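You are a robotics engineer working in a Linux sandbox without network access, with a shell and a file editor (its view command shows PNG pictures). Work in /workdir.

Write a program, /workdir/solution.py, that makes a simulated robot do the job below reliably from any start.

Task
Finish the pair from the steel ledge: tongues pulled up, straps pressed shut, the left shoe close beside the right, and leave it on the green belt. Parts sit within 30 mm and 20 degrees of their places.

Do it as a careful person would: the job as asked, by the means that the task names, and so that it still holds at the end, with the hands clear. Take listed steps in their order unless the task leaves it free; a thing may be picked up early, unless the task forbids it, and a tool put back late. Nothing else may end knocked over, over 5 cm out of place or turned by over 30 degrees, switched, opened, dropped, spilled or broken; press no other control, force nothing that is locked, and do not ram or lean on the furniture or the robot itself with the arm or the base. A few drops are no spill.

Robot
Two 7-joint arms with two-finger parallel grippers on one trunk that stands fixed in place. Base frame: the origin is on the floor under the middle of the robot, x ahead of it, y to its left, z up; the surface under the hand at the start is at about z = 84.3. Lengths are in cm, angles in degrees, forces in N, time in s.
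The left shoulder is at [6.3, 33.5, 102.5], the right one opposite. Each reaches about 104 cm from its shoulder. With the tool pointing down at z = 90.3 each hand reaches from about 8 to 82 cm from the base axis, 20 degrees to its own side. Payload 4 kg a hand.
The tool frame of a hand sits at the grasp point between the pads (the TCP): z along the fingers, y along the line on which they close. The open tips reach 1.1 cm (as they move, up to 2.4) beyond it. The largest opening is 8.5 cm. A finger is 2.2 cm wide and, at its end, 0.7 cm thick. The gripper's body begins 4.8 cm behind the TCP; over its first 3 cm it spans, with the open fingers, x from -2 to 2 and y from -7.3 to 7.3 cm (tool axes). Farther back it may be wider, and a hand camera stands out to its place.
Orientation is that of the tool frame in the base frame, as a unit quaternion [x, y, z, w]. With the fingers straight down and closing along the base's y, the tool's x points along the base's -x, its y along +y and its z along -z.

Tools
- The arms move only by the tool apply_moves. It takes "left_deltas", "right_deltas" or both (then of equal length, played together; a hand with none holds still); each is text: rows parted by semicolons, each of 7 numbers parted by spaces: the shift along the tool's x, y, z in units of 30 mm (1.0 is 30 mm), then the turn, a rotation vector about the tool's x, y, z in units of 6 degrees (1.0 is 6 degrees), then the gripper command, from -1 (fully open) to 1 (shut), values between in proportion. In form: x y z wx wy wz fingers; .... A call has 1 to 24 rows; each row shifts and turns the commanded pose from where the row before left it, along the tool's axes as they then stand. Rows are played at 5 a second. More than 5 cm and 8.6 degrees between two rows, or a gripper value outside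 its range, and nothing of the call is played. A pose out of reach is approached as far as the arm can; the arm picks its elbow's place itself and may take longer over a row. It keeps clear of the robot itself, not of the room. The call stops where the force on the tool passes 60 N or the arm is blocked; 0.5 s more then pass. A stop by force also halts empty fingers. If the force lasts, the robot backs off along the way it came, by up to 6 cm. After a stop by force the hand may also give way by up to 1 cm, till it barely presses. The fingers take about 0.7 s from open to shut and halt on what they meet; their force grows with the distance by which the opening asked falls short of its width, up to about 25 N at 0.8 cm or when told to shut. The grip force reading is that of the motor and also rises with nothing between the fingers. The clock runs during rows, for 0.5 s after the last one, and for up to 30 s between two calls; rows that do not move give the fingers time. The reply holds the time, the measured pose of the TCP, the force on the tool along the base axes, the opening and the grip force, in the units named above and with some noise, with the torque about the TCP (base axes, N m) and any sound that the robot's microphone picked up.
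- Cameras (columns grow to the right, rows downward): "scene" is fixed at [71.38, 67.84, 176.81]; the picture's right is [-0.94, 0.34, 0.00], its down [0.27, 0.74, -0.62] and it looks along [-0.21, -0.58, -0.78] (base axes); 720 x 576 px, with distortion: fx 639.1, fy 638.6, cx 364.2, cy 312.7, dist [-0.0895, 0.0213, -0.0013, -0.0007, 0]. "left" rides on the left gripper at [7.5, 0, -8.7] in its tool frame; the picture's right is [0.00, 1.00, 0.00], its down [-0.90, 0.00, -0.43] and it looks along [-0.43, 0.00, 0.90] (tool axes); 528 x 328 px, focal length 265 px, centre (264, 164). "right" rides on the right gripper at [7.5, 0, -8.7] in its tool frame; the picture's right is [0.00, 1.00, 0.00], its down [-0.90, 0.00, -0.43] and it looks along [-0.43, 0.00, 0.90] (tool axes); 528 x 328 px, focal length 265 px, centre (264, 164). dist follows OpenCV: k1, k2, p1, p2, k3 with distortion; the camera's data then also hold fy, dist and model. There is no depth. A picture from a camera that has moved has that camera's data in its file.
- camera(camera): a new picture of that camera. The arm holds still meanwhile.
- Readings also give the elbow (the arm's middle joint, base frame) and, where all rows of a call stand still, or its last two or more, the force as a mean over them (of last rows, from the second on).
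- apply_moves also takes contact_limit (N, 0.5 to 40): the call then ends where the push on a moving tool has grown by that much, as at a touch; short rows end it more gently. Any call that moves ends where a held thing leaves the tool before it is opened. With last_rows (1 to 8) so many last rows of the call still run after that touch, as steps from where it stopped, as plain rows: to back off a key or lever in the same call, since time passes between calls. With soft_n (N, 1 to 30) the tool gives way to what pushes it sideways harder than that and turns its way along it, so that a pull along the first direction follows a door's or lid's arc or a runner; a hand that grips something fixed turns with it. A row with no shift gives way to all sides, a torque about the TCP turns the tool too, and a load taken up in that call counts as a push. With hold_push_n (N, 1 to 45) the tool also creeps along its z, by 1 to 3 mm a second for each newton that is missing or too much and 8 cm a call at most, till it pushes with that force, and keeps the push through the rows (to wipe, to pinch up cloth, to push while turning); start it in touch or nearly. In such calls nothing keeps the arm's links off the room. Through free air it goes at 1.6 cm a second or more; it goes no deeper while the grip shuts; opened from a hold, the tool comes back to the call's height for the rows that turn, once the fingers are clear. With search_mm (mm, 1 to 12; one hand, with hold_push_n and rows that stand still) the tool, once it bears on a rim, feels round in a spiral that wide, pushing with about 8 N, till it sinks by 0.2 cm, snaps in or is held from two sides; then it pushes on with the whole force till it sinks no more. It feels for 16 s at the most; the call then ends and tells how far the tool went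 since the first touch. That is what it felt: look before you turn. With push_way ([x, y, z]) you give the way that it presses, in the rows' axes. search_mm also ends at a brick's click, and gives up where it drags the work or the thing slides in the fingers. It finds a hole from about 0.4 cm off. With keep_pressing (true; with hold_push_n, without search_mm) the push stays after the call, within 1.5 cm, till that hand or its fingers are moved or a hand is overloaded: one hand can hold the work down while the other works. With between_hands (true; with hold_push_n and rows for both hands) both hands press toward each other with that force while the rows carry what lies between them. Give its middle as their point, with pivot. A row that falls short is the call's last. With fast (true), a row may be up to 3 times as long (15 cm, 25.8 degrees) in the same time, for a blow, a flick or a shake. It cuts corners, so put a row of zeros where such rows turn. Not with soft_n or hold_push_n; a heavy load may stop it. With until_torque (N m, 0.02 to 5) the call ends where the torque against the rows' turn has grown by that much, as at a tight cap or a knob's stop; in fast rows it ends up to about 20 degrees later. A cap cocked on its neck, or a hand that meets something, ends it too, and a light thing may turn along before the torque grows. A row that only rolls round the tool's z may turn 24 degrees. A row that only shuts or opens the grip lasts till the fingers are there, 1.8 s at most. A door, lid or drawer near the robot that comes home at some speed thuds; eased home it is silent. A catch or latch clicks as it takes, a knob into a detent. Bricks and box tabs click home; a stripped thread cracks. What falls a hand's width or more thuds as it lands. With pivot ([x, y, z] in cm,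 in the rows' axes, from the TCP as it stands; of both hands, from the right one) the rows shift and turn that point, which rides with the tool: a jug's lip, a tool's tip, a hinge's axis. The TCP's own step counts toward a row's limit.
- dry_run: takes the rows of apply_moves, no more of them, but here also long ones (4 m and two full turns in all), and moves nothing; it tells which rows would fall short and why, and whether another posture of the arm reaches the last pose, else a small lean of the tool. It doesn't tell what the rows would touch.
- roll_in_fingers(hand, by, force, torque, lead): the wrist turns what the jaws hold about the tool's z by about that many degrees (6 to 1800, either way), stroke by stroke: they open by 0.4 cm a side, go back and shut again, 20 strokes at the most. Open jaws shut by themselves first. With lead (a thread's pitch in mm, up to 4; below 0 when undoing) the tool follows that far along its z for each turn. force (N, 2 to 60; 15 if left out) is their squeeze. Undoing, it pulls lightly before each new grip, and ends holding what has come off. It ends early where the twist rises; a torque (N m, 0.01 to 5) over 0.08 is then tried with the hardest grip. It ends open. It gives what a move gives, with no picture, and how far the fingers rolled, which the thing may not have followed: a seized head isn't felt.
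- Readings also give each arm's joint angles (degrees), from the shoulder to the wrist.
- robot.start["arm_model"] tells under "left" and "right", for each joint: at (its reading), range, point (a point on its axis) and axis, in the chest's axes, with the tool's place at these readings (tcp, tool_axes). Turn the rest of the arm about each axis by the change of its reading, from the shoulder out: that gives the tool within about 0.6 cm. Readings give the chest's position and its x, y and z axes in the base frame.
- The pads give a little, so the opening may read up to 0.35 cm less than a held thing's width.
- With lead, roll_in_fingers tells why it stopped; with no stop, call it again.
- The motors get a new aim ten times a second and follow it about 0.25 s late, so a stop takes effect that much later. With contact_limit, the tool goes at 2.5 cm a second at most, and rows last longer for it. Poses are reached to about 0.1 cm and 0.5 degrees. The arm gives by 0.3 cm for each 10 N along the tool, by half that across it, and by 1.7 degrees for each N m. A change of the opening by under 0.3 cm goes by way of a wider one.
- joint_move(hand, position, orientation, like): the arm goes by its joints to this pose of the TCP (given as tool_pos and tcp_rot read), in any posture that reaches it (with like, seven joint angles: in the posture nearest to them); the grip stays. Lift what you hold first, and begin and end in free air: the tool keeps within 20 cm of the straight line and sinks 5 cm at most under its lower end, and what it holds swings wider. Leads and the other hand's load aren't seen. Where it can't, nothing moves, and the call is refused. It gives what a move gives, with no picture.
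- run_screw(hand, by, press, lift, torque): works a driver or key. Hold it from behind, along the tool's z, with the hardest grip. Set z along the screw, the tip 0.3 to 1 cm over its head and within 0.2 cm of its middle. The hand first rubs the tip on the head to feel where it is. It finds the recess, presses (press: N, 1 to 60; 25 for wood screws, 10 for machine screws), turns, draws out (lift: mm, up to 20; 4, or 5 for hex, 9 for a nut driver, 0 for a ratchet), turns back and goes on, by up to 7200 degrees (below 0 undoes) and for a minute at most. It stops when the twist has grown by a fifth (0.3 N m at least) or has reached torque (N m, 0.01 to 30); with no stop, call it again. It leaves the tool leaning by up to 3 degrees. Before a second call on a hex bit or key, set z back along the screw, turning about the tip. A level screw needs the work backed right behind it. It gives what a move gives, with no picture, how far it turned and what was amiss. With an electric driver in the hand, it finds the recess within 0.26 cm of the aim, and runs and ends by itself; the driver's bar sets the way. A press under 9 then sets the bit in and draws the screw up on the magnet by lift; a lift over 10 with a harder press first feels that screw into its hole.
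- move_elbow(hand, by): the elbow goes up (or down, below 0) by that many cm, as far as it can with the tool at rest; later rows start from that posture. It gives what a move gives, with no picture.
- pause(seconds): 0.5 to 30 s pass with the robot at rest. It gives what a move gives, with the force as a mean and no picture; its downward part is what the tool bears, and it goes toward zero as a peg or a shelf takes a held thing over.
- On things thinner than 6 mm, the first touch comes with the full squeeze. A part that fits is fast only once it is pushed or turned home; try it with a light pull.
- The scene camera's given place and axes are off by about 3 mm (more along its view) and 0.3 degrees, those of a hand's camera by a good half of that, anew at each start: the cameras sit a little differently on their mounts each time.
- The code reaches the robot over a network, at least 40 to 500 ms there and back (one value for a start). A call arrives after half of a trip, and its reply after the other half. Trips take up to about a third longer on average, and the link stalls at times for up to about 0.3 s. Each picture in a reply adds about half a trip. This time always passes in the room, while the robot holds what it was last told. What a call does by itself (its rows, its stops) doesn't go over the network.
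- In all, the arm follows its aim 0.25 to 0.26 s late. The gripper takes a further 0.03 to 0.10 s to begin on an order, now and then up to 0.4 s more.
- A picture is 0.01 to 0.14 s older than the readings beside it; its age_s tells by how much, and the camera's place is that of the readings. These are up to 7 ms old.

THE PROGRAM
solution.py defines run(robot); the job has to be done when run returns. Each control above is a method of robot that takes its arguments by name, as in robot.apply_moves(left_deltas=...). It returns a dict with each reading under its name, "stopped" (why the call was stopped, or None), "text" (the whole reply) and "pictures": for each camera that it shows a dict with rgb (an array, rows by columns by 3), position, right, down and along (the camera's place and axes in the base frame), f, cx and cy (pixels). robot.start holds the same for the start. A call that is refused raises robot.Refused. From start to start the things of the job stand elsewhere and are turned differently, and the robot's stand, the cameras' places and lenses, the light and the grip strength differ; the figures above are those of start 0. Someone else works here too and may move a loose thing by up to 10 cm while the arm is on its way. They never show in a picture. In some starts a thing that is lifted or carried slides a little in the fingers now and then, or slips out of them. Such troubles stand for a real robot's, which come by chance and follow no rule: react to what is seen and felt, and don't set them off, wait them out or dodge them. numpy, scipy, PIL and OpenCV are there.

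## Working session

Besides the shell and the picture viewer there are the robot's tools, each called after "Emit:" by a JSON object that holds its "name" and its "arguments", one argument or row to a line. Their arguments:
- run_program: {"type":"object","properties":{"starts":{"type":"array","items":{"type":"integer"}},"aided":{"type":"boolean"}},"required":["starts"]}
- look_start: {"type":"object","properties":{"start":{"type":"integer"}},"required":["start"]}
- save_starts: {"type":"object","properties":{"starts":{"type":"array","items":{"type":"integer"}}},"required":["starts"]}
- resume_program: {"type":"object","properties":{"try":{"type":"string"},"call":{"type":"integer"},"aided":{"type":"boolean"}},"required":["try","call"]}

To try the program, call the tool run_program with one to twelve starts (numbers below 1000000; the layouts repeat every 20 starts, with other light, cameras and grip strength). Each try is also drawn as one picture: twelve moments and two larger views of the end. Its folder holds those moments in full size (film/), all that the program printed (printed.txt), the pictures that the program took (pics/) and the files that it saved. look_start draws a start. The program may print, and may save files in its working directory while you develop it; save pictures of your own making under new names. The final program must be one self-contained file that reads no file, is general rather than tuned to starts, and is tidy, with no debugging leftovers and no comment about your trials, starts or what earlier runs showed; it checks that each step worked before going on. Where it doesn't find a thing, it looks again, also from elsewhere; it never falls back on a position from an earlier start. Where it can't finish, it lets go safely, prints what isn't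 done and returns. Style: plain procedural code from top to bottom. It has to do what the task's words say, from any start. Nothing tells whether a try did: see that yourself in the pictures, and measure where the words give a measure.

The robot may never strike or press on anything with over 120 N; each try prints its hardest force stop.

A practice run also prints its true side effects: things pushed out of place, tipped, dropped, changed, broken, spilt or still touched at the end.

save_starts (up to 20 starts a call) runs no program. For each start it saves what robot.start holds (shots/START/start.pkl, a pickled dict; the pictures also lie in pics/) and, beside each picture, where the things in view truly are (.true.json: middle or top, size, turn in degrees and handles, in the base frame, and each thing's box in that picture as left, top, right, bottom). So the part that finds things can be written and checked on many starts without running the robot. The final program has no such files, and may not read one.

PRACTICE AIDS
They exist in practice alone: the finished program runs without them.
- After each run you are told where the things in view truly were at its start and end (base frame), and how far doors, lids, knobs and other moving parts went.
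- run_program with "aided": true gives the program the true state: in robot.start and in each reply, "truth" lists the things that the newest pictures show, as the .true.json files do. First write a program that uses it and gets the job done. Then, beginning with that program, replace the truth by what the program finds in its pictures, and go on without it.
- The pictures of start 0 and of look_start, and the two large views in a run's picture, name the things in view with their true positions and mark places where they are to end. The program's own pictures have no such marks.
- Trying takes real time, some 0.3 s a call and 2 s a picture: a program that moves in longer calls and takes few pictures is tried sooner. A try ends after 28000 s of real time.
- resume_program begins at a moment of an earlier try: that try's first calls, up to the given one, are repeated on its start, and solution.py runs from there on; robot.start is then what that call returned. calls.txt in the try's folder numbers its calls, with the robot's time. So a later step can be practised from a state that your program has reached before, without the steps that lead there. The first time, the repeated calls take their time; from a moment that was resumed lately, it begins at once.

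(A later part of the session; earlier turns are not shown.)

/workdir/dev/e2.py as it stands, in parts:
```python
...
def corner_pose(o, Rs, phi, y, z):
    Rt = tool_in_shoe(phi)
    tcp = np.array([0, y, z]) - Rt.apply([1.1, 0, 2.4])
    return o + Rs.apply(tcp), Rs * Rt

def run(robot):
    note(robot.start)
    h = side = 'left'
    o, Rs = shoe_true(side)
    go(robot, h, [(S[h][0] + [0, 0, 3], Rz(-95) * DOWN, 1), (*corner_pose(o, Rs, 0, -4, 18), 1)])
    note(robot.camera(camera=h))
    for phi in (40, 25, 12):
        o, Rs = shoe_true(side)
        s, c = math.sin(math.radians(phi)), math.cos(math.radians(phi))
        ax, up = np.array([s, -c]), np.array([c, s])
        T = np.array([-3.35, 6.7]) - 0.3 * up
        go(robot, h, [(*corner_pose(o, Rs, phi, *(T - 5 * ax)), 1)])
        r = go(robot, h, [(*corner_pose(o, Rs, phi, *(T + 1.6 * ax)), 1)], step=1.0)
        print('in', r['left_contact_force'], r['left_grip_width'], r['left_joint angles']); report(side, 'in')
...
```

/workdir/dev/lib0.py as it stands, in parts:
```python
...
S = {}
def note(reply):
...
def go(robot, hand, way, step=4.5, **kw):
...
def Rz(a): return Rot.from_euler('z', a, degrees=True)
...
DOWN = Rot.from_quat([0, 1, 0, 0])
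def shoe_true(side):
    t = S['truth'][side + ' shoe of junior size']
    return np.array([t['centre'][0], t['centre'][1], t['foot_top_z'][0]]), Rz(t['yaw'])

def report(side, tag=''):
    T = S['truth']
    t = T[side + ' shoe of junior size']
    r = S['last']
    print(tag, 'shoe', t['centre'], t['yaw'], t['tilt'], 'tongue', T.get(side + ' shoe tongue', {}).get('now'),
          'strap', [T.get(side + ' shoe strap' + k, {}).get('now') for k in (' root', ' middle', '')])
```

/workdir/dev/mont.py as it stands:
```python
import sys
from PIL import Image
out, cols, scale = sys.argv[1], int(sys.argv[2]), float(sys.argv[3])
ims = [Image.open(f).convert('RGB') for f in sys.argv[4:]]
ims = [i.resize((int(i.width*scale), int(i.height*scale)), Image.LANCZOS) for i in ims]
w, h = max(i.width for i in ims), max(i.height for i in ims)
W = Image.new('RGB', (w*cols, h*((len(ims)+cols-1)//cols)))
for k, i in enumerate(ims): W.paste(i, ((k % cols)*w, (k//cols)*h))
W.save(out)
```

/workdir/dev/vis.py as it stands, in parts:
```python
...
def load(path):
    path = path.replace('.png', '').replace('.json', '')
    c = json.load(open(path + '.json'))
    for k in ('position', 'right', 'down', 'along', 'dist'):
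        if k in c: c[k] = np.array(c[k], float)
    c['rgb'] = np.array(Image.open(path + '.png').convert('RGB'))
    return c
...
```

```bash
cd /workdir; cat > dev/kin.py <<'EOF'
def turn_matrix(axis, angle):
    x, y, z = axis
    K = np.array([[0, -z, y], [z, 0, -x], [-y, x, 0]])
    return np.eye(3) + math.sin(angle) * K + (1 - math.cos(angle)) * K @ K

def arm_of(start, hand):
    m = start['arm_model'][hand]
    C, c = np.array(start['chest axes']), np.array(start['chest position'])
    ax = np.array(m['axis']) @ C
    return dict(at=np.array(m['at']), lo=np.array(m['range'])[:, 0], hi=np.array(m['range'])[:, 1],
                point=np.array(m['point']) @ C + c, axis=ax / np.linalg.norm(ax, axis=1)[:, None],
                tcp=np.array(m['tcp']) @ C + c, R=(np.array(m['tool_axes']) @ C).T)

def forward(arm, q):
    R, t = np.eye(3), np.zeros(3)
    pts, axs = [], []
    for p, a, d in zip(arm['point'], arm['axis'], np.radians(q - arm['at'])):
        pts.append(R @ p + t); axs.append(R @ a)
        M = turn_matrix(a, d)
        t = t + R @ (p - M @ p); R = R @ M
    return R @ arm['tcp'] + t, R @ arm['R'], np.array(pts), np.array(axs)

def solve(arm, p, R, q):
    q = np.array(q, float)
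    mid, half = (arm['hi'] + arm['lo']) / 2, (arm['hi'] - arm['lo']) / 2
    Rm = R.as_matrix()
    for it in range(60):
        tp, tR, pts, axs = forward(arm, q)
        e = np.concatenate([(p - tp) / 30, Rot.from_matrix(Rm @ tR.T).as_rotvec()])
        if it > 25 and np.linalg.norm(e) < 1e-3: break
        J = np.vstack([np.cross(axs, tp - pts).T / 30, axs.T])
        Ji = J.T @ np.linalg.inv(J @ J.T + 1e-3 * np.eye(6))
        dq = Ji @ e
        if it < 25:
            u = (q - mid) / half
            pull = -0.5 * u ** 9 + 0.004 * np.cross(axs, pts[3] - pts)[:, 2] * (np.arange(7) < 3)
            dq += pull - Ji @ (J @ pull)
        q = np.clip(q + np.degrees(dq) * min(1, 0.5 / np.abs(dq).max()), arm['lo'], arm['hi'])
    margin = np.minimum(q - arm['lo'], arm['hi'] - q)
    return q, (margin.min() if np.linalg.norm(e) < 3e-3 else -1), pts[3]

def best_posture(arm, p, R):
    best = None
    for q7 in (-120, 0, 120):
        q, m, el = solve(arm, p, R, [0, 25, 0, 85, 0, 70, q7])
        if best is None or m > best[1]: best = (q, m, el)
    return best
EOF
cat > /tmp/feas.py <<'EOF'
exec(open('dev/lib0.py').read()); exec(open('dev/kin.py').read()); exec(open('dev/e2.py').read())
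for s in range(20):
    st = pickle.load(open(f'shots/{s}/start.pkl','rb'))
    th = {t['name']:t for c in ('scene','left','right') for t in json.load(open(f'shots/{s}/pics/000_{c}.true.json'))['things']}
    S['truth']=th
    for side in ('left','right'):
        o,Rs=shoe_true(side)
        out=''
        for h in ('left','right'):
            arm=arm_of(st,h); out+=' | '+h[0]
            for phi in (20,30,40):
                ms=[]
                for flip in (0,180):
                    p,R=corner_pose(o,Rs,phi,-3.5,11); 
                    q,m,el=best_posture(arm,p,R*Rz(flip)); ms.append(m)
                out+=' %3d/%3d'%tuple(ms)
        print('%2d %-5s %5.0f %5.0f %5.0f'%(s,side,o[0],o[1],th[side+' shoe of junior size']['yaw']),out)
EOF
time python3 /tmp/feas.py
```

```text
 0 left     37    26    38  | l  34/ 35  27/ 26  18/ 18 | r  39/ 39  45/ 44  48/ 46
 0 right    34    -7   156  | l  47/ 47  43/ 43  40/ 40 | r  25/ 26  14/ 15   3/  3
 1 left     42    33   145  | l  37/ 36  29/ 28  22/ 20 | r  -1/ -1  -1/ -1  -1/ -1
 1 right    48    10    57  | l   6/ 10  -1/ -1  -1/ -1 | r  20/ 20  13/ 13   6/  5
 2 left     45    25  -108  | l  18/ 16   8/  8  -1/ -1 | r  25/ 24  29/ 27  32/ 28
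 2 right    41   -11    49  | l  -1/ -1  -1/ -1  -1/ -1 | r  40/ 40  35/ 33  29/ 27
 3 left     49    21   -97  | l  25/ 20  14/ 14   5/  5 | r  41/ 39  49/ 44  55/ 46
 3 right    54    -2   -71  | l  55/ 51  60/ 55  55/ 55 | r  45/ 37  34/ 34  23/ 23
 4 left     37    10   147  | l  44/ 43  45/ 44  44/ 42 | r  -1/ -1  -1/ -1  -1/ -1
 4 right    30   -15   -59  | l  35/ 32  30/ 28  25/ 23 | r   8/  8  -1/ -1  -1/ -1
 5 left     37    21  -117  | l  11/ 11   2/  2  -1/ -1 | r  29/ 27  27/ 24  24/ 22
 5 right    30     2   -78  | l  34/ 34  32/ 32  31/ 30 | r  32/ 32  26/ 26  21/ 21
 6 left     33    29   -21  | l  24/ 25  24/ 25  25/ 25 | r  66/ 26  52/ 32  40/ 41
 6 right    43    -2   129  | l  37/ 36  32/ 31  28/ 26 | r   5/  9  -1/ -1  -1/ -1
 7 left     38    27   151  | l  44/ 43  39/ 37  33/ 31 | r  -1/ -1  -1/ -1  -1/ -1
 7 right    31    -0   134  | l  47/ 47  48/ 48  46/ 44 | r  17/ 22   6/  8  -1/ -1
 8 left     27    20   165  | l  20/ 20  20/ 20  20/ 20 | r  -1/ -1  -1/ -1  -1/ -1
 8 right    33    -1  -101  | l  32/ 32  25/ 25  20/ 19 | r  37/ 37  34/ 34  32/ 32
 9 left     45    23    89  | l  20/ 23   9/ 11  -1/ -1 | r  -1/ -1  -1/ -1  -1/ -1
 9 right    36     3   155  | l  43/ 43  41/ 41  40/ 40 | r  11/ 13  -1/ -1  -1/ -1
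10 left     45    20   -58  | l  31/ 32  27/ 27  23/ 23 | r  65/ 43  53/ 53  43/ 42
10 right    45   -11  -126  | l  49/ 37  37/ 37  26/ 26 | r  44/ 45  42/ 42  39/ 40
11 left     40    20  -117  | l  14/ 15   5/  5  -1/ -1 | r  30/ 28  29/ 26  27/ 24
11 right    40   -13   116  | l  26/ 26  21/ 21  16/ 15 | r  18/ 24   7/ 11  -1/ -1
12 left     40    35   -13  | l  31/ 32  31/ 31  30/ 31 | r  51/ 28  68/ 36  61/ 50
12 right    44     7   -61  | l  46/ 46  42/ 43  40/ 40 | r  43/ 42  32/ 32  22/ 22
13 left     52    30  -109  | l  28/ 27  18/ 19   7/  7 | r  -1/ -1  -1/ -1  -1/ -1
13 right    44     3   -13  | l  30/ 29  22/ 21  15/ 14 | r  43/ 43  35/ 34  27/ 27
14 left     27    34   -31  | l  12/ 12  11/ 10  10/  9 | r  63/ 35  59/ 46  47/ 47
14 right    26     8    -1  | l  29/ 34  27/ 25  19/ 17 | r  30/ 30  21/ 21  12/ 12
15 left     38    22    90  | l  28/ 31  18/ 20   9/ 10 | r  -1/ -1  -1/ -1  -1/ -1
15 right    27    -1    40  | l  18/ 23   7/ 10  -1/ -1 | r  38/ 37  37/ 37  36/ 36
16 left     53    30    11  | l  36/ 36  31/ 30  25/ 24 | r   9/  9  34/ 34  47/ 47
16 right    50    -3  -140  | l  45/ 34  34/ 33  24/ 24 | r  42/ 40  41/ 37  38/ 33
17 left     41    23    37  | l  31/ 31  21/ 21  12/ 12 | r  38/ 38  42/ 42  45/ 43
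17 right    44    -5   115  | l  26/ 26  19/ 18  11/ 11 | r  11/ 14  -1/ -1  -1/ -1
18 left     38    23  -130  | l  13/ 13   5/  5  -1/ -1 | r   6/  6  -1/ -1  -1/ -1
18 right    43   -10  -138  | l  45/ 31  33/ 34  22/ 22 | r  49/ 48  47/ 44  42/ 40
19 left     46    19  -172  | l  38/ 38  35/ 35  33/ 33 | r  -1/ -1  -1/ -1  -1/ -1
19 right    39    -8   -84  | l  53/ 53  48/ 48  44/ 44 | r  26/ 26  18/ 18  12/ 12
real	0m22.390s
user	0m22.287s
sys	0m0.225s
```

```bash
cd /workdir; python3 - <<'EOF'
s=open('dev/e2.py').read()
s=s.replace("""    go(robot, h, [(S[h][0] + [0, 0, 3], Rz(-95) * DOWN, 1), (*corner_pose(o, Rs, 0, -4, 18), 1)])
""","""    arm = arm_of(robot.start, h)
    p, R = corner_pose(o, Rs, 25, -4, 20)
    q, m, el = best_posture(arm, p, R)
    r = note(robot.joint_move(hand=h, position=list(p), orientation=list(R.as_quat()), like=list(q)))
    print(q.round(), r['left_joint angles'], p, r['left_tool_pos'], r['time_s'], forward(arm, np.array(r['left_joint angles']))[0])
""")
open('dev/e2.py','w').write(s)
EOF
cat dev/lib0.py dev/kin.py dev/e2.py > solution.py
```

```text
(no output)
```

Emit:
{"name": "run_program", "arguments": {
  "starts": [12],
  "aided": true
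}}

```text
start 12: the program ran to its end; ended at 67 s after 55 calls; force stops 0; side effects: none; picture: runs/005_start12/film.png
truly, at the start (base frame, cm): green belt top [75.0, 0.0, 84.3], turned -90.0 degrees; left shoe of junior size middle [40.3, 35.3, 89.7], turned -13.0 degrees; right shoe of junior size middle [44.0, 6.8, 89.7], turned -61.0 degrees; left shoe strap middle middle [38.0, 36.3, 93.5], turned to 28.8 degrees (shut 0.0, open 54.0); left shoe strap middle [35.5, 36.6, 93.2], turned to 32.0 degrees (shut 0.0, open 57.0); left shoe strap root middle [40.6, 35.5, 93.2], turned to 7.6 degrees (shut 0.0, open 33.0); left shoe tongue middle [39.9, 33.4, 92.2], turned to -55.0 degrees (shut 0.0, open -55.0); right shoe strap middle [45.7, 2.6, 91.5], turned to 20.0 degrees (shut 0.0, open 45.0); right shoe strap middle middle [45.3, 4.7, 92.9], turned to 11.0 degrees (shut 0.0, open 36.0); right shoe tongue middle [42.3, 5.9, 92.2], turned to -55.0 degrees (shut 0.0, open -55.0); right shoe strap root middle [44.1, 7.1, 93.1], turned to 2.7 degrees (shut 0.0, open 28.0); paper wad middle [40.5, 36.9, 88.5], turned -13.0 degrees; paper wad middle [45.4, 7.7, 88.5], turned -60.0 degrees
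truly, at the end (base frame, cm): green belt top [75.0, 0.0, 84.3], turned -90.0 degrees; left shoe of junior size middle [40.5, 38.1, 89.7], turned -12.0 degrees; right shoe of junior size middle [44.0, 6.8, 89.7], turned -61.0 degrees; left shoe tongue middle [40.0, 35.7, 93.0], turned to -18.0 degrees (shut 0.0, open -55.0); left shoe strap root middle [40.8, 38.3, 93.2], turned to 7.5 degrees (shut 0.0, open 33.0); left shoe strap middle middle [38.2, 39.0, 93.5], turned to 28.1 degrees (shut 0.0, open 54.0); left shoe strap middle [35.7, 39.3, 93.2], turned to 31.1 degrees (shut 0.0, open 57.0); paper wad middle [40.8, 39.7, 88.5], turned -12.0 degrees; right shoe strap middle [45.7, 2.6, 91.5], turned to 20.0 degrees (shut 0.0, open 45.0); right shoe strap middle middle [45.3, 4.7, 92.9], turned to 11.0 degrees (shut 0.0, open 36.0); right shoe strap root middle [44.1, 7.1, 93.1], turned to 2.7 degrees (shut 0.0, open 28.0); right shoe tongue middle [42.3, 5.9, 92.2], turned to -55.0 degrees (shut 0.0, open -55.0); paper wad middle [45.4, 7.7, 88.5], turned -60.0 degrees; finished right shoe strap middle [69.2, 50.5, 89.9], turned to 0.1 degrees (shut 0.0, open 47.0); finished right shoe tongue middle [68.2, 54.2, 92.8], turned to -0.0 degrees (shut 0.0, open -55.0); finished right shoe strap middle middle [70.2, 51.6, 91.8], turned to -0.0 degrees (shut 0.0, open 45.0)
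truly, parts that move: left shoe strap middle turns from 0 (shut) to 54 (open) degrees: 28.8 at the start, 28.1 to 28.8 on the way, 28.1 at the end; left shoe strap turns from 0 (shut) to 57 (open) degrees: 32 at the start, 31.1 to 32 on the way, 31.1 at the end; left shoe strap root turns from 0 (shut) to 33 (open) degrees: 7.6 at the start, 7.3 to 7.8 on the way, 7.5 at the end; left shoe tongue turns from 0 (shut) to -55 (open) degrees: -55 at the start, -55 to 12 on the way, -18 at the end; right shoe strap turns from 0 (shut) to 45 (open) degrees: 20 at the start, 20 to 20 on the way, 20 at the end; right shoe strap middle turns from 0 (shut) to 36 (open) degrees: 11 at the start, 11 to 11 on the way, 11 at the end; right shoe tongue turns from 0 (shut) to -55 (open) degrees: -55 at the start, -55 to -55 on the way, -55 at the end; right shoe strap root turns from 0 (shut) to 28 (open) degrees: 2.7 at the start, 2.7 to 2.7 on the way, 2.7 at the end
-20.8 strap [7.7, 28.3, 31.3]
push 9.2 [0.6, -0.1, 0.6] shoe [40.2, 36.9, 89.7] -12.0 0 tongue -20.8 strap [7.7, 28.3, 31.3]
push 8.5 [0.2, 0.7, -0.2] shoe [40.2, 36.9, 89.7] -12.0 0 tongue -22.3 strap [7.6, 28.3, 31.3]
push 7.8 [0.6, 0.2, 0.2] shoe [40.2, 36.9, 89.7] -12.0 0 tongue -52.1 strap [7.6, 28.2, 31.3]
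push 7.2 [-2.5, -0.9, 4.4] shoe [40.2, 36.9, 89.7] -12.0 0 tongue -55.0 strap [7.6, 28.2, 31.3]
pushed shoe [40.2, 36.9, 89.7] -12.0 0 tongue -55.0 strap [7.6, 28.2, 31.2]
in [0.3, -0.9, -0.1] 0.01 [27.6, 16.4, 4.3, 120.7, 29.8, 52.2, -122.0]
in shoe [40.2, 36.9, 89.7] -12.0 0 tongue -55.0 strap [7.6, 28.2, 31.2]
25 0.3 [0.7, -0.3, -0.5] shoe [40.2, 36.9, 89.7] -12.0 0 tongue -55.0 strap [7.6, 28.2, 31.2]
25 1.0 [-0.1, -0.2, 0.7] shoe [40.2, 37.0, 89.7] -12.0 1 tongue -49.2 strap [7.7, 28.2, 31.2]
25 1.7 [0.2, -0.4, 1.0] shoe [40.4, 37.4, 89.8] -12.0 2 tongue -40.2 strap [7.6, 28.2, 31.2]
25 2.4 [-0.2, -0.6, 0.2] shoe [40.3, 37.4, 89.7] -12.0 1 tongue -19.4 strap [7.7, 28.2, 31.2]
25 3.0 [0.0, -1.5, -0.3] shoe [40.3, 37.4, 89.7] -13.0 1 tongue -1.1 strap [7.3, 28.2, 31.2]
25 3.5 [-0.3, -0.4, 0.7] shoe [40.3, 37.3, 89.7] -12.0 0 tongue 12.0 strap [7.3, 28.1, 31.1]
out shoe [40.3, 37.3, 89.7] -12.0 0 tongue 11.9 strap [7.3, 28.1, 31.1]
push 9.2 [0.7, 0.1, 0.1] shoe [40.3, 37.3, 89.7] -12.0 0 tongue -10.8 strap [7.3, 28.1, 31.1]
push 8.5 [0.2, 0.5, -0.2] shoe [40.3, 37.3, 89.7] -12.0 0 tongue -24.8 strap [7.3, 28.1, 31.1]
push 7.8 [-0.6, -0.4, -0.2] shoe [40.3, 37.3, 89.7] -12.0 0 tongue -50.0 strap [7.3, 28.1, 31.1]
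push 7.2 [-0.4, -0.2, 6.7] shoe [40.3, 37.3, 89.7] -12.0 0 tongue -55.0 strap [7.3, 28.1, 31.1]
pushed shoe [40.3, 37.3, 89.7] -12.0 0 tongue -55.0 strap [7.3, 28.1, 31.1]
in [-0.2, 0.3, 0.1] 0.01 [17.6, 12.6, 7.4, 119.7, 14.2, 48.3, -98.0]
in shoe [40.3, 37.3, 89.7] -12.0 0 tongue -55.0 strap [7.3, 28.1, 31.1]
12 0.3 [-1.2, -0.4, 0.1] shoe [40.3, 37.3, 89.7] -12.0 0 tongue -55.0 strap [7.3, 28.1, 31.1]
12 1.0 [-0.2, -0.4, 0.3] shoe [40.3, 37.3, 89.7] -12.0 0 tongue -55.0 strap [7.3, 28.1, 31.1]
12 1.7 [-0.1, -0.6, -0.2] shoe [40.4, 37.4, 89.7] -12.0 1 tongue -47.1 strap [7.8, 28.1, 31.1]
12 2.4 [0.5, -0.6, -1.0] shoe [40.4, 37.7, 89.7] -12.0 1 tongue -38.6 strap [7.6, 28.1, 31.1]
12 3.0 [-0.1, -0.7, -0.1] shoe [40.5, 37.9, 89.8] -12.0 2 tongue -28.6 strap [7.7, 28.1, 31.1]
12 3.5 [-0.1, 0.4, -0.8] shoe [40.5, 38.1, 89.7] -12.0 1 tongue -20.3 strap [7.6, 28.1, 31.1]
out shoe [40.5, 38.1, 89.7] -12.0 0 tongue -18.0 strap [7.5, 28.1, 31.1]
```

```bash
cd /workdir; head -14 runs/005_start12/printed.txt | cut -c1-220; ls runs/005_start12/pics/*png | xargs -n1 basename | tr '\n' ' '; P=runs/005_start12/pics; python3 dev/mont.py /tmp/a.png 3 1 $(ls $P/*left.png | sed -n 3,11p)
```

```text
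[  33.    6.    6.  102.   24.   80. -111.] [34.1, 5.7, 6.5, 102.1, 23.8, 80.0, -110.5] [ 38.94776918  29.44284485 106.7102586 ] [38.95, 29.42, 106.69] 14.8 [ 38.94574426  29.43218324 106.67349803]
in [-5.8, -3.7, 21.7] 0.01 [41.0, 23.8, 5.0, 117.9, 38.5, 62.1, -138.9]
in shoe [40.2, 35.3, 89.7] -13.0 0 tongue -55.0 strap [7.4, 28.7, 31.9]
40 0.3 [-2.5, -16.4, 39.9] shoe [40.3, 35.3, 89.7] -13.0 0 tongue -55.0 strap [7.4, 28.6, 31.7]
40 1.0 [-3.2, -16.9, 34.2] shoe [40.4, 35.7, 89.7] -13.0 0 tongue -55.0 strap [7.4, 28.5, 31.5]
40 1.7 [-0.3, -6.2, 8.8] shoe [40.3, 36.7, 89.7] -12.0 0 tongue -54.8 strap [7.5, 28.4, 31.4]
40 2.4 [-0.2, 0.6, 0.9] shoe [40.2, 36.9, 89.7] -12.0 0 tongue -34.3 strap [7.6, 28.3, 31.4]
40 3.0 [-1.6, 0.5, 0.1] shoe [40.2, 36.9, 89.7] -12.0 0 tongue -21.2 strap [7.7, 28.3, 31.3]
40 3.5 [0.1, 0.6, 0.9] shoe [40.2, 36.9, 89.7] -12.0 0 tongue -20.7 strap [7.7, 28.3, 31.3]
out shoe [40.2, 36.9, 89.7] -12.0 0 tongue -20.8 strap [7.7, 28.3, 31.3]
push 9.2 [0.6, -0.1, 0.6] shoe [40.2, 36.9, 89.7] -12.0 0 tongue -20.8 strap [7.7, 28.3, 31.3]
push 8.5 [0.2, 0.7, -0.2] shoe [40.2, 36.9, 89.7] -12.0 0 tongue -22.3 strap [7.6, 28.3, 31.3]
push 7.8 [0.6, 0.2, 0.2] shoe [40.2, 36.9, 89.7] -12.0 0 tongue -52.1 strap [7.6, 28.2, 31.3]
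push 7.2 [-2.5, -0.9, 4.4] shoe [40.2, 36.9, 89.7] -12.0 0 tongue -55.0 strap [7.6, 28.2, 31.3]
000_left.png 000_right.png 000_scene.png 003_left.png 006_left.png 007_scene.png 015_left.png 017_left.png 026_left.png 029_left.png 030_scene.png 038_left.png 040_left.png 048_left.png 052_left.png 053_scene.png 061_left.png 063_left.png 
```

View /tmp/a.png

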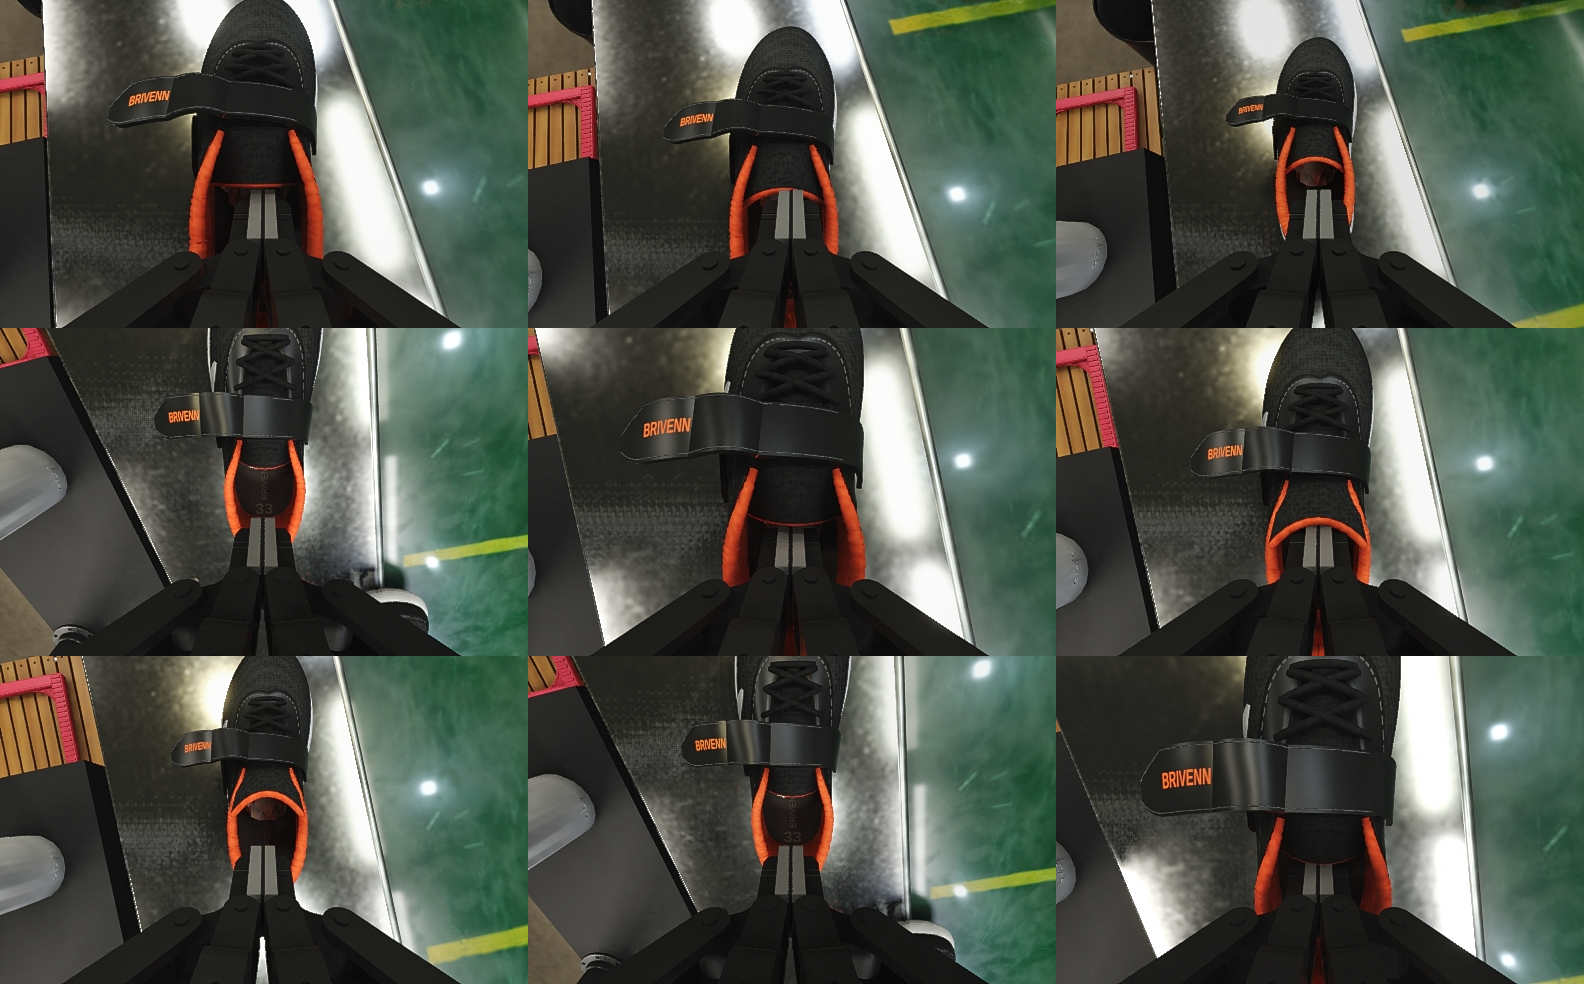

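```bash
cd /workdir; cat > dev/e3.py <<'EOF'
def tool_in_shoe(phi):
    s, c = math.sin(math.radians(phi)), math.cos(math.radians(phi))
    return Rot.from_matrix(np.array([[0, c, s], [1, 0, 0], [0, s, -c]]).T)

def corner_pose(o, Rs, phi, y, z):
    Rt = tool_in_shoe(phi)
    tcp = np.array([0, y, z]) - Rt.apply([1.1, 0, 2.4])
    return o + Rs.apply(tcp), Rs * Rt

def brief(r, h):
    extra = [l for l in r['text'].split('\n') if not l.startswith(('left_', 'right_', 'chest', 'time', 'left joints', 'right joints'))]
    return '%s w %.2f g %.0f %s' % (r[h + '_contact_force'], r[h + '_grip_width'], r[h + '_grip_force'], extra)

def run(robot):
    note(robot.start)
    for h in ('left', 'right'):
        side = h
        out = -1 if side == 'left' else 1
        o, Rs = shoe_true(side)
        arm = arm_of(robot.start, h)
        p, R = corner_pose(o, Rs, 25, -4, 20)
        q, m, el = best_posture(arm, p, R)
        r = note(robot.joint_move(hand=h, position=list(p), orientation=list(R.as_quat()), like=list(q)))
        note(robot.camera(camera=h))
        o, Rs = shoe_true(side)
        phi = 25
        go(robot, h, [(*corner_pose(o, Rs, phi, -5.7, 11), 1)])
        go(robot, h, [(*corner_pose(o, Rs, phi, -2.95, 5.3), 1)], step=1.2)
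        r = go(robot, h, [(*corner_pose(o, Rs, phi, *c), 1) for c in ((-2.6, 5.5), (-2.5, 7.2), (-2.4, 8.2))], step=0.4)
        report(side, 'up')
        go(robot, h, [(*corner_pose(o, Rs, phi, *c), 1) for c in ((-3.9, 8.4), (-5, 13))], step=1.5)
        report(side, 'out')
        o, Rs = shoe_true(side)
        Rg = Rs * tool_in_shoe(0)
        at = lambda x, y, z: o + Rs.apply([x * out, y, z])
        go(robot, h, [(at(1, -0.7, 15), Rg, -1)])
        note(robot.camera(camera=h))
        for x, z in ((1, 9.5), (1, 8.5), (0.6, 7.5), (0.2, 6.5), (0.1, 5.7)):
            r = go(robot, h, [(at(x, -0.7, z), Rg, -1)], step=1)
            report(side, 'down %.1f %s' % (z, brief(r, h)))
        note(robot.camera(camera=h))
        for g in (-0.75, -0.6, 1):
            r = go(robot, h, [(at(0.1, -0.7, 5.7), Rg, g)] * 3)
            report(side, 'grip %.1f %s' % (g, brief(r, h)))
        note(robot.camera(camera=h)); note(robot.camera(camera='scene'))
        r = go(robot, h, [(at(0.1, -0.7, 12), Rg, 1)] + [(at(0.1, -0.7, 12), Rg, 1)] * 6, step=1.5)
        report(side, 'lift %s' % brief(r, h))
        note(robot.camera(camera=h))
        r = go(robot, h, [(at(0.1, -0.7, 5.7), Rg, 1)], step=1.5)
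        r = go(robot, h, [(at(0.1, -0.7, 5.7), Rg, -1)] * 3 + [(at(0.1, -0.7, 18), Rg, -1)], step=2)
        report(side, 'free %s' % brief(r, h))
        note(robot.camera(camera=h))
EOF
cat dev/lib0.py dev/kin.py dev/e3.py > solution.py
```

```text
(no output)
```

Emit:
{"name": "run_program", "arguments": {
  "starts": [12],
  "aided": true
}}

```text
start 12: the program ran to its end; ended at 80 s after 48 calls; force stops 0; side effects: none; picture: runs/006_start12/film.png
truly, at the start (base frame, cm): green belt top [75.0, 0.0, 84.3], turned -90.0 degrees; left shoe of junior size middle [40.3, 35.3, 89.7], turned -13.0 degrees; right shoe of junior size middle [44.0, 6.8, 89.7], turned -61.0 degrees; left shoe strap middle middle [38.0, 36.3, 93.5], turned to 28.8 degrees (shut 0.0, open 54.0); left shoe strap middle [35.5, 36.6, 93.2], turned to 32.0 degrees (shut 0.0, open 57.0); left shoe strap root middle [40.6, 35.5, 93.2], turned to 7.6 degrees (shut 0.0, open 33.0); left shoe tongue middle [39.9, 33.4, 92.2], turned to -55.0 degrees (shut 0.0, open -55.0); right shoe strap middle [45.7, 2.6, 91.5], turned to 20.0 degrees (shut 0.0, open 45.0); right shoe strap middle middle [45.3, 4.7, 92.9], turned to 11.0 degrees (shut 0.0, open 36.0); right shoe tongue middle [42.3, 5.9, 92.2], turned to -55.0 degrees (shut 0.0, open -55.0); right shoe strap root middle [44.1, 7.1, 93.1], turned to 2.7 degrees (shut 0.0, open 28.0); paper wad middle [40.5, 36.9, 88.5], turned -13.0 degrees; paper wad middle [45.4, 7.7, 88.5], turned -60.0 degrees
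truly, at the end (base frame, cm): green belt top [75.0, 0.0, 84.3], turned -90.0 degrees; left shoe of junior size middle [40.5, 35.2, 89.7], turned -14.0 degrees; right shoe of junior size middle [43.8, 7.1, 89.7], turned -60.0 degrees; right shoe tongue middle [41.8, 6.0, 93.7], turned to 8.2 degrees (shut 0.0, open -55.0); left shoe tongue middle [40.0, 32.9, 93.6], turned to 4.6 degrees (shut 0.0, open -55.0); right shoe strap root middle [43.8, 7.3, 93.0], turned to -1.5 degrees (shut 0.0, open 28.0); left shoe strap root middle [40.7, 35.3, 93.0], turned to -1.6 degrees (shut 0.0, open 33.0); right shoe strap middle middle [44.9, 5.0, 92.4], turned to 0.6 degrees (shut 0.0, open 36.0); left shoe strap middle middle [38.2, 35.6, 92.4], turned to 1.3 degrees (shut 0.0, open 54.0); right shoe strap middle [44.7, 3.4, 90.5], turned to 8.7 degrees (shut 0.0, open 45.0); left shoe strap middle [36.8, 35.1, 90.5], turned to 3.1 degrees (shut 0.0, open 57.0); finished right shoe strap middle [69.2, 50.5, 89.9], turned to 0.1 degrees (shut 0.0, open 47.0); finished right shoe tongue middle [68.2, 54.2, 92.8], turned to -0.0 degrees (shut 0.0, open -55.0); finished right shoe strap middle middle [70.2, 51.6, 91.8], turned to -0.0 degrees (shut 0.0, open 45.0); finished right shoe strap root middle [70.7, 54.2, 92.4], turned to 0.0 degrees (shut 0.0, open 32.0); finished right shoe of junior size middle [70.5, 53.9, 89.0], turned -95.0 degrees
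truly, parts that move: left shoe strap middle turns from 0 (shut) to 54 (open) degrees: 28.8 at the start, 1.3 to 28.8 on the way, 1.3 at the end; left shoe strap turns from 0 (shut) to 57 (open) degrees: 32 at the start, -0.9 to 32 on the way, 3.1 at the end; left shoe strap root turns from 0 (shut) to 33 (open) degrees: 7.6 at the start, -2.7 to 8 on the way, -1.6 at the end; left shoe tongue turns from 0 (shut) to -55 (open) degrees: -55 at the start, -55 to 4.7 on the way, 4.6 at the end; right shoe strap turns from 0 (shut) to 45 (open) degrees: 20 at the start, 4.6 to 20 on the way, 8.7 at the end; right shoe strap middle turns from 0 (shut) to 36 (open) degrees: 11 at the start, 0.6 to 11 on the way, 0.6 at the end; right shoe tongue turns from 0 (shut) to -55 (open) degrees: -55 at the start, -55 to 8.2 on the way, 8.2 at the end; right shoe strap root turns from 0 (shut) to 28 (open) degrees: 2.7 at the start, -2 to 2.7 on the way, -1.5 at the end
up shoe [40.3, 35.8, 90.0] -13.0 4 tongue -17.1 strap [8.0, 28.7, 31.8]
out shoe [40.2, 35.4, 89.7] -13.0 0 tongue 4.7 strap [7.3, 28.6, 31.7]
down 9.5 [-0.5, 0.4, 0.1] w 8.52 g 0 [] shoe [40.2, 35.4, 89.7] -13.0 0 tongue 4.7 strap [6.6, 28.0, 30.6]
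down 8.5 [0.5, -0.4, -0.3] w 8.52 g 0 [] shoe [40.2, 35.4, 89.7] -13.0 0 tongue 4.7 strap [3.3, 23.1, 25.8]
down 7.5 [-0.9, -0.2, 0.6] w 8.52 g 0 [] shoe [40.2, 35.4, 89.7] -13.0 0 tongue 4.6 strap [-2.7, 16.8, 22.8]
down 6.5 [-0.8, 0.2, 0.2] w 8.52 g 0 [] shoe [40.2, 35.4, 89.7] -13.0 0 tongue 4.6 strap [-2.4, 7.5, 14.8]
down 5.7 [-0.1, 0.9, -0.6] w 8.52 g 1 [] shoe [40.2, 35.4, 89.7] -13.0 0 tongue 4.6 strap [-2.1, 4.5, 11.7]
grip -0.8 [-0.2, 0.2, 0.2] w 7.42 g 0 [] shoe [40.5, 35.4, 89.7] -14.0 0 tongue 4.6 strap [-1.6, 1.3, 3.0]
grip -0.6 [-0.7, 0.1, -0.9] w 7.25 g 13 [] shoe [40.4, 35.4, 89.7] -14.0 0 tongue 4.6 strap [-1.9, 2.5, 0.4]
grip 1.0 [-0.2, -0.5, 0.2] w 7.22 g 39 [] shoe [40.5, 35.4, 89.7] -14.0 0 tongue 4.6 strap [-2.1, 3.2, -0.9]
lift [-0.1, -0.2, -1.4] w 7.22 g 39 [] shoe [40.5, 35.5, 95.9] -14.0 0 tongue 4.6 strap [-2.1, 3.2, -0.9]
free [-0.4, -0.3, 0.4] w 8.47 g 0 [] shoe [40.5, 35.2, 89.7] -14.0 0 tongue 4.6 strap [-1.6, 1.3, 3.1]
up shoe [44.3, 7.0, 89.8] -61.0 2 tongue 2.2 strap [2.7, 10.9, 19.8]
out shoe [44.1, 6.9, 89.7] -61.0 0 tongue 8.2 strap [2.5, 10.8, 19.8]
down 9.5 [0.1, -1.1, 0.2] w 8.51 g 0 [] shoe [44.1, 6.9, 89.7] -61.0 0 tongue 8.2 strap [2.5, 10.8, 19.8]
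down 8.5 [-1.3, -0.9, 0.3] w 8.51 g 0 [] shoe [44.1, 6.9, 89.7] -61.0 0 tongue 8.2 strap [2.5, 10.8, 19.8]
down 7.5 [0.1, -0.5, 0.2] w 8.51 g 0 [] shoe [44.1, 6.9, 89.7] -61.0 0 tongue 8.2 strap [2.5, 10.6, 19.5]
down 6.5 [-1.0, 1.5, 1.0] w 8.51 g 0 [] shoe [44.1, 6.9, 89.7] -61.0 0 tongue 8.2 strap [0.2, 4.9, 15.0]
down 5.7 [0.3, 1.0, -0.3] w 8.51 g 0 [] shoe [44.1, 6.9, 89.7] -61.0 0 tongue 8.2 strap [-1.3, 2.4, 12.7]
grip -0.8 [0.3, -2.5, 2.5] w 7.47 g 2 [] shoe [44.1, 7.0, 89.7] -61.0 0 tongue 8.2 strap [-1.7, 1.2, 7.5]
grip -0.6 [4.1, -5.1, 8.1] w 7.36 g 20 [] shoe [44.0, 7.1, 89.7] -60.0 0 tongue 8.2 strap [-1.9, 2.1, 5.4]
grip 1.0 [3.0, -5.9, 9.7] w 7.34 g 40 [] shoe [44.0, 7.2, 89.7] -60.0 0 tongue 8.2 strap [-2.0, 2.5, 4.6]
lift [-0.3, -0.7, -2.2] w 7.34 g 40 [] shoe [43.5, 7.5, 95.0] -60.0 2 tongue 8.2 strap [-1.9, 2.5, 4.6]
free [0.2, 0.1, -0.3] w 8.53 g 0 [] shoe [43.8, 7.1, 89.7] -60.0 0 tongue 8.2 strap [-1.5, 0.6, 8.7]
```

```bash
cd /workdir; P=runs/006_start12/pics; ls $P/*png | xargs -n1 basename | tr '\n' ' '; python3 dev/mont.py /tmp/a.png 3 1 $(ls $P/*left.png | sed -n '4,5p;7p') $(ls $P/*right.png | sed -n '4,5p;7p')
```

```text
000_left.png 000_right.png 000_scene.png 003_left.png 010_left.png 017_left.png 022_left.png 023_scene.png 025_left.png 029_left.png 032_right.png 039_right.png 046_right.png 051_right.png 052_scene.png 054_right.png 058_right.png 
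```

View /tmp/a.png

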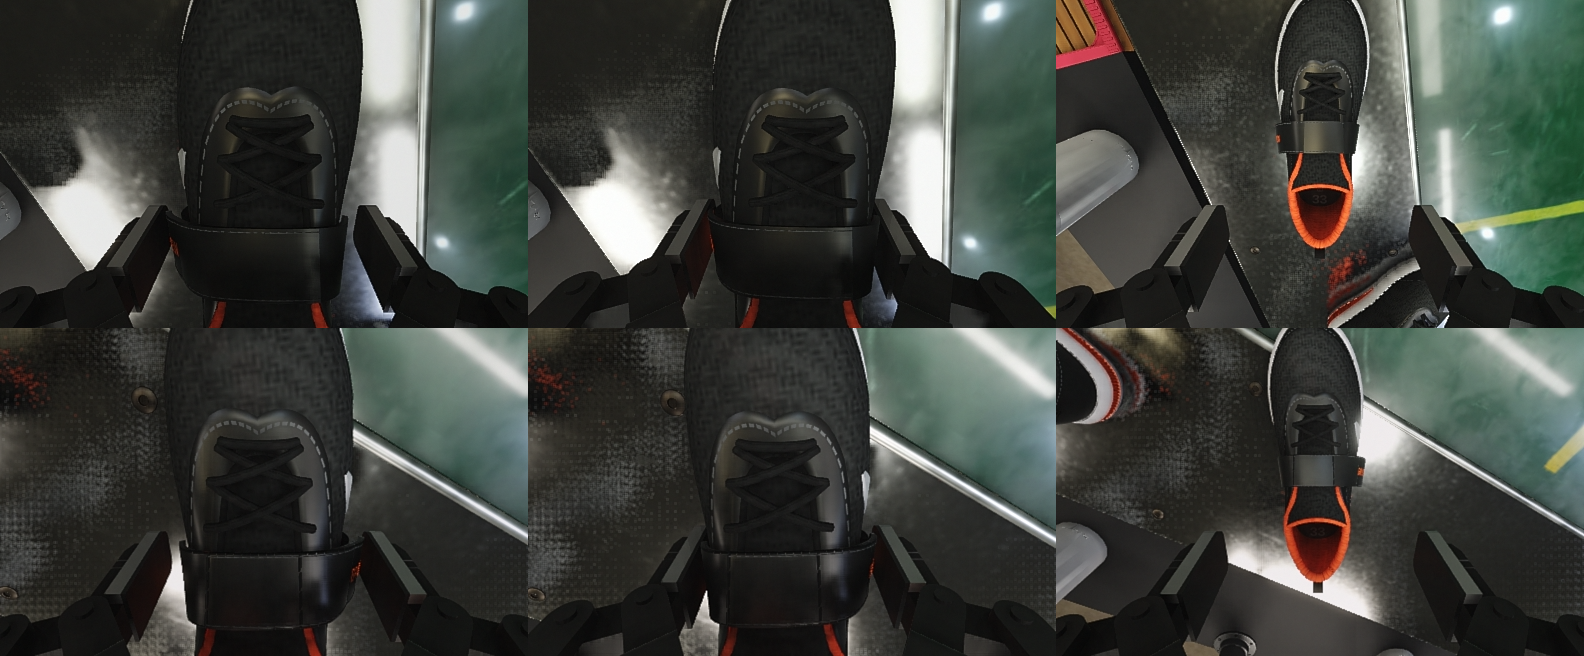

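```bash
cd /workdir; sed -n 8,12p runs/006_start12/calls.txt; python3 - <<'EOF'
s=open('dev/e3.py').read()
s=s[:s.index('def run')]
open('dev/lib1.py','w').write(s)
open('dev/e4.py','w').write('''
def run(robot):
    note(robot.start)
    h = side = 'left'; out = -1
    note(robot.camera(camera=h))
    o, Rs = shoe_true(side)
    Rg = Rs * tool_in_shoe(0)
    at = lambda x, y, z: o + Rs.apply([x * out, y, z])
    go(robot, h, [(at(1, -0.7, 11), Rg, -1)])
    go(robot, h, [(at(x, -0.7, z), Rg, -1) for x, z in ((1, 8.5), (0.8, 7.5), (0.6, 6.5), (0.6, 5.7))], step=1)
    report(side, 'down')
    go(robot, h, [(at(0.6, -0.7, 11), Rg, -1)], step=1)
    report(side, 'up again')
    go(robot, h, [(at(x, -0.7, z), Rg, -1) for x, z in ((1, 8.5), (0.8, 7.5), (0.6, 6.5), (0.6, 5.7))], step=1)
    for x in (0.2, 0.0, -0.15, -0.3, -0.45, -0.6, -0.8):
        r = go(robot, h, [(at(x, -0.7, 5.7), Rg, -1)] * 2, step=0.2)
        report(side, 'in %.2f %s' % (x, brief(r, h)))
        r = go(robot, h, [(at(0.65, -0.7, 5.7), Rg, -1)] * 2, step=0.4)
        report(side, '   back')
    r = go(robot, h, [(at(0, -0.7, 5.7), Rg, -1), (at(0, -0.7, 5.7), Rg, 1)] + [(at(0, -0.7, 5.7), Rg, 1)] * 5)
    report(side, 'grip %s' % brief(r, h))
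    r = go(robot, h, [(at(0, -0.7, 5.7), Rg, -1)] * 3 + [(at(0, -0.7, 18), Rg, -1)], step=2)
    report(side, 'free')
''')
EOF
cat dev/lib0.py dev/kin.py dev/lib1.py dev/e4.py > solution.py
```

```text
8 24.1 s camera
9 26.0 s apply_moves
10 26.9 s apply_moves
11 28.0 s apply_moves
12 28.9 s apply_moves
```

Emit:
{"name": "resume_program", "arguments": {
  "try": "006_start12",
  "call": 7,
  "aided": true
}}

```text
start 12: the program ran to its end; ended at 61 s after 21 calls; force stops 0; side effects: none; picture: runs/007_start12/film.png
truly, at the start (base frame, cm): green belt top [75.0, 0.0, 84.3], turned -90.0 degrees; left shoe of junior size middle [40.3, 35.3, 89.7], turned -13.0 degrees; right shoe of junior size middle [44.0, 6.8, 89.7], turned -61.0 degrees; left shoe strap middle middle [38.0, 36.3, 93.5], turned to 28.8 degrees (shut 0.0, open 54.0); left shoe strap middle [35.5, 36.6, 93.2], turned to 32.0 degrees (shut 0.0, open 57.0); left shoe strap root middle [40.6, 35.5, 93.2], turned to 7.6 degrees (shut 0.0, open 33.0); left shoe tongue middle [39.9, 33.4, 92.2], turned to -55.0 degrees (shut 0.0, open -55.0); right shoe strap middle [45.7, 2.6, 91.5], turned to 20.0 degrees (shut 0.0, open 45.0); right shoe strap middle middle [45.3, 4.7, 92.9], turned to 11.0 degrees (shut 0.0, open 36.0); right shoe tongue middle [42.3, 5.9, 92.2], turned to -55.0 degrees (shut 0.0, open -55.0); right shoe strap root middle [44.1, 7.1, 93.1], turned to 2.7 degrees (shut 0.0, open 28.0); paper wad middle [40.5, 36.9, 88.5], turned -13.0 degrees; paper wad middle [45.4, 7.7, 88.5], turned -60.0 degrees
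truly, at the end (base frame, cm): green belt top [75.0, 0.0, 84.3], turned -90.0 degrees; left shoe of junior size middle [40.4, 35.6, 89.7], turned -13.0 degrees; right shoe of junior size middle [44.0, 6.8, 89.7], turned -61.0 degrees; left shoe tongue middle [40.0, 33.3, 93.6], turned to 4.7 degrees (shut 0.0, open -55.0); left shoe strap root middle [40.7, 35.7, 93.2], turned to 6.5 degrees (shut 0.0, open 33.0); left shoe strap middle middle [38.1, 36.1, 92.8], turned to -4.0 degrees (shut 0.0, open 54.0); left shoe strap middle [36.8, 35.5, 90.9], turned to -4.0 degrees (shut 0.0, open 57.0); right shoe strap middle [45.7, 2.6, 91.5], turned to 20.0 degrees (shut 0.0, open 45.0); right shoe strap middle middle [45.3, 4.7, 92.9], turned to 11.0 degrees (shut 0.0, open 36.0); right shoe tongue middle [42.3, 5.9, 92.2], turned to -55.0 degrees (shut 0.0, open -55.0); right shoe strap root middle [44.1, 7.1, 93.1], turned to 2.7 degrees (shut 0.0, open 28.0); paper wad middle [45.4, 7.7, 88.5], turned -60.0 degrees; finished right shoe tongue middle [68.2, 54.2, 92.8], turned to -0.0 degrees (shut 0.0, open -55.0); finished right shoe strap middle [69.2, 50.5, 89.9], turned to 0.1 degrees (shut 0.0, open 47.0); finished right shoe strap middle middle [70.2, 51.6, 91.8], turned to -0.0 degrees (shut 0.0, open 45.0); finished right shoe strap root middle [70.7, 54.2, 92.4], turned to 0.0 degrees (shut 0.0, open 32.0)
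truly, parts that move: left shoe strap middle turns from 0 (shut) to 54 (open) degrees: 28.8 at the start, -4.1 to 28.8 on the way, -4 at the end; left shoe strap turns from 0 (shut) to 57 (open) degrees: 32 at the start, -4.1 to 32 on the way, -4 at the end; left shoe strap root turns from 0 (shut) to 33 (open) degrees: 7.6 at the start, -2.7 to 8.2 on the way, 6.5 at the end; left shoe tongue turns from 0 (shut) to -55 (open) degrees: -55 at the start, -55 to 4.9 on the way, 4.7 at the end; right shoe strap turns from 0 (shut) to 45 (open) degrees: 20 at the start, 20 to 20 on the way, 20 at the end; right shoe strap middle turns from 0 (shut) to 36 (open) degrees: 11 at the start, 11 to 11 on the way, 11 at the end; right shoe tongue turns from 0 (shut) to -55 (open) degrees: -55 at the start, -55 to -55 on the way, -55 at the end; right shoe strap root turns from 0 (shut) to 28 (open) degrees: 2.7 at the start, 2.7 to 2.7 on the way, 2.7 at the end
down shoe [40.2, 35.5, 89.7] -13.0 0 tongue 4.9 strap [-2.7, 10.5, 16.8]
up again shoe [40.2, 35.5, 89.7] -13.0 0 tongue 4.9 strap [6.4, 26.4, 28.9]
in 0.20 [0.3, 0.2, -0.1] w 8.53 g 1 [] shoe [40.2, 35.5, 89.7] -13.0 0 tongue 4.9 strap [2.0, 3.8, 5.7]
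   back shoe [40.2, 35.5, 89.7] -13.0 0 tongue 4.9 strap [-2.7, 10.0, 16.2]
in 0.00 [-0.7, 1.6, 0.3] w 8.53 g 0 [] shoe [40.2, 35.5, 89.7] -13.0 0 tongue 4.9 strap [6.8, 0.7, 0.8]
   back shoe [40.2, 35.5, 89.7] -13.0 0 tongue 4.8 strap [-2.7, 10.9, 16.3]
in -0.15 [-0.1, 0.1, -0.2] w 8.53 g 0 [] shoe [40.2, 35.5, 89.7] -13.0 0 tongue 4.8 strap [4.4, -0.4, -0.9]
   back shoe [40.2, 35.5, 89.7] -13.0 0 tongue 4.8 strap [-2.7, 9.5, 15.9]
in -0.30 [-0.9, -0.2, 0.2] w 8.53 g 0 [] shoe [40.3, 35.5, 89.7] -13.0 0 tongue 4.8 strap [8.2, -4.0, -4.0]
   back shoe [40.3, 35.5, 89.7] -13.0 0 tongue 4.8 strap [-2.3, 10.2, 13.1]
in -0.45 [-0.2, 0.8, -0.8] w 8.53 g 0 [] shoe [40.3, 35.5, 89.7] -13.0 0 tongue 4.8 strap [7.5, -4.0, -4.0]
   back shoe [40.3, 35.5, 89.7] -13.0 0 tongue 4.8 strap [-2.1, 11.0, 14.6]
in -0.60 [-1.1, 0.1, -0.2] w 8.53 g 0 [] shoe [40.3, 35.5, 89.7] -13.0 0 tongue 4.8 strap [6.8, -4.0, -4.0]
   back shoe [40.3, 35.5, 89.7] -14.0 0 tongue 4.8 strap [-2.7, 10.5, 16.6]
in -0.80 [-0.3, 0.9, 1.1] w 8.53 g 0 [] shoe [40.9, 35.3, 89.7] -15.0 0 tongue 4.8 strap [6.4, -4.0, -4.0]
   back shoe [40.7, 35.5, 89.7] -13.0 0 tongue 4.7 strap [6.5, -4.0, -4.0]
grip [-1.7, -0.1, 2.6] w 7.06 g 42 [] shoe [40.4, 35.6, 89.7] -13.0 0 tongue 4.7 strap [6.3, -4.1, -4.1]
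free shoe [40.4, 35.6, 89.7] -13.0 0 tongue 4.7 strap [6.5, -4.0, -4.0]
```

```bash
cd /workdir; grep -E "^   (left|right) shoe (strap|tongue)" all_truth.txt | sed -E "s/\{.*'now': ([-0-9.]+).*/\1/" | sort | uniq -c; python3 -c "
import sys; sys.path.insert(0,'dev')
from vis import *
fs=['shots/3/pics/000_left','shots/4/pics/000_left','shots/10/pics/000_left','shots/11/pics/000_left','shots/8/pics/000_left','runs/003_start3/pics/014_left']
rows=[]
for f in fs:
    c=load(f); im=c['rgb'].astype(float); R,G,B=im[...,0],im[...,1],im[...,2]
    o=(R-np.maximum(G*1.3,B))/(R+25)
    rows.append(np.clip(o*500,0,255).astype(np.uint8))
Image.fromarray(np.vstack([np.hstack(rows[:3]),np.hstack(rows[3:])])).save('/tmp/a.png')
for f,pts in (('shots/3/pics/000_left',[(345,95),(325,100),(357,187),(415,210),(420,40),(60,200),(70,190)]),('shots/4/pics/000_left',[(370,60),(340,25),(262,62),(252,120)]),('shots/10/pics/000_left',[(130,128),(90,135),(65,170),(183,230)])):
    c=load(f); print([tuple(int(v) for v in c['rgb'][y,x]) for x,y in pts])
"
```

```text
     20    left shoe strap 32.0
     20    left shoe strap middle 28.8
     20    left shoe strap root 7.6
     20    left shoe tongue -55.0
     20    right shoe strap 20.0
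     20    right shoe strap middle 11.0
     19    right shoe strap root 2.7
      1    right shoe strap root 2.8
     19    right shoe tongue -55.0
[(181, 75, 37), (27, 22, 20), (161, 77, 40), (134, 123, 30), (199, 199, 194), (178, 109, 87), (74, 16, 9)]
[(152, 48, 28), (218, 104, 68), (155, 87, 61), (189, 193, 149)]
[(30, 31, 32), (121, 33, 25), (49, 57, 63), (56, 112, 94)]
```

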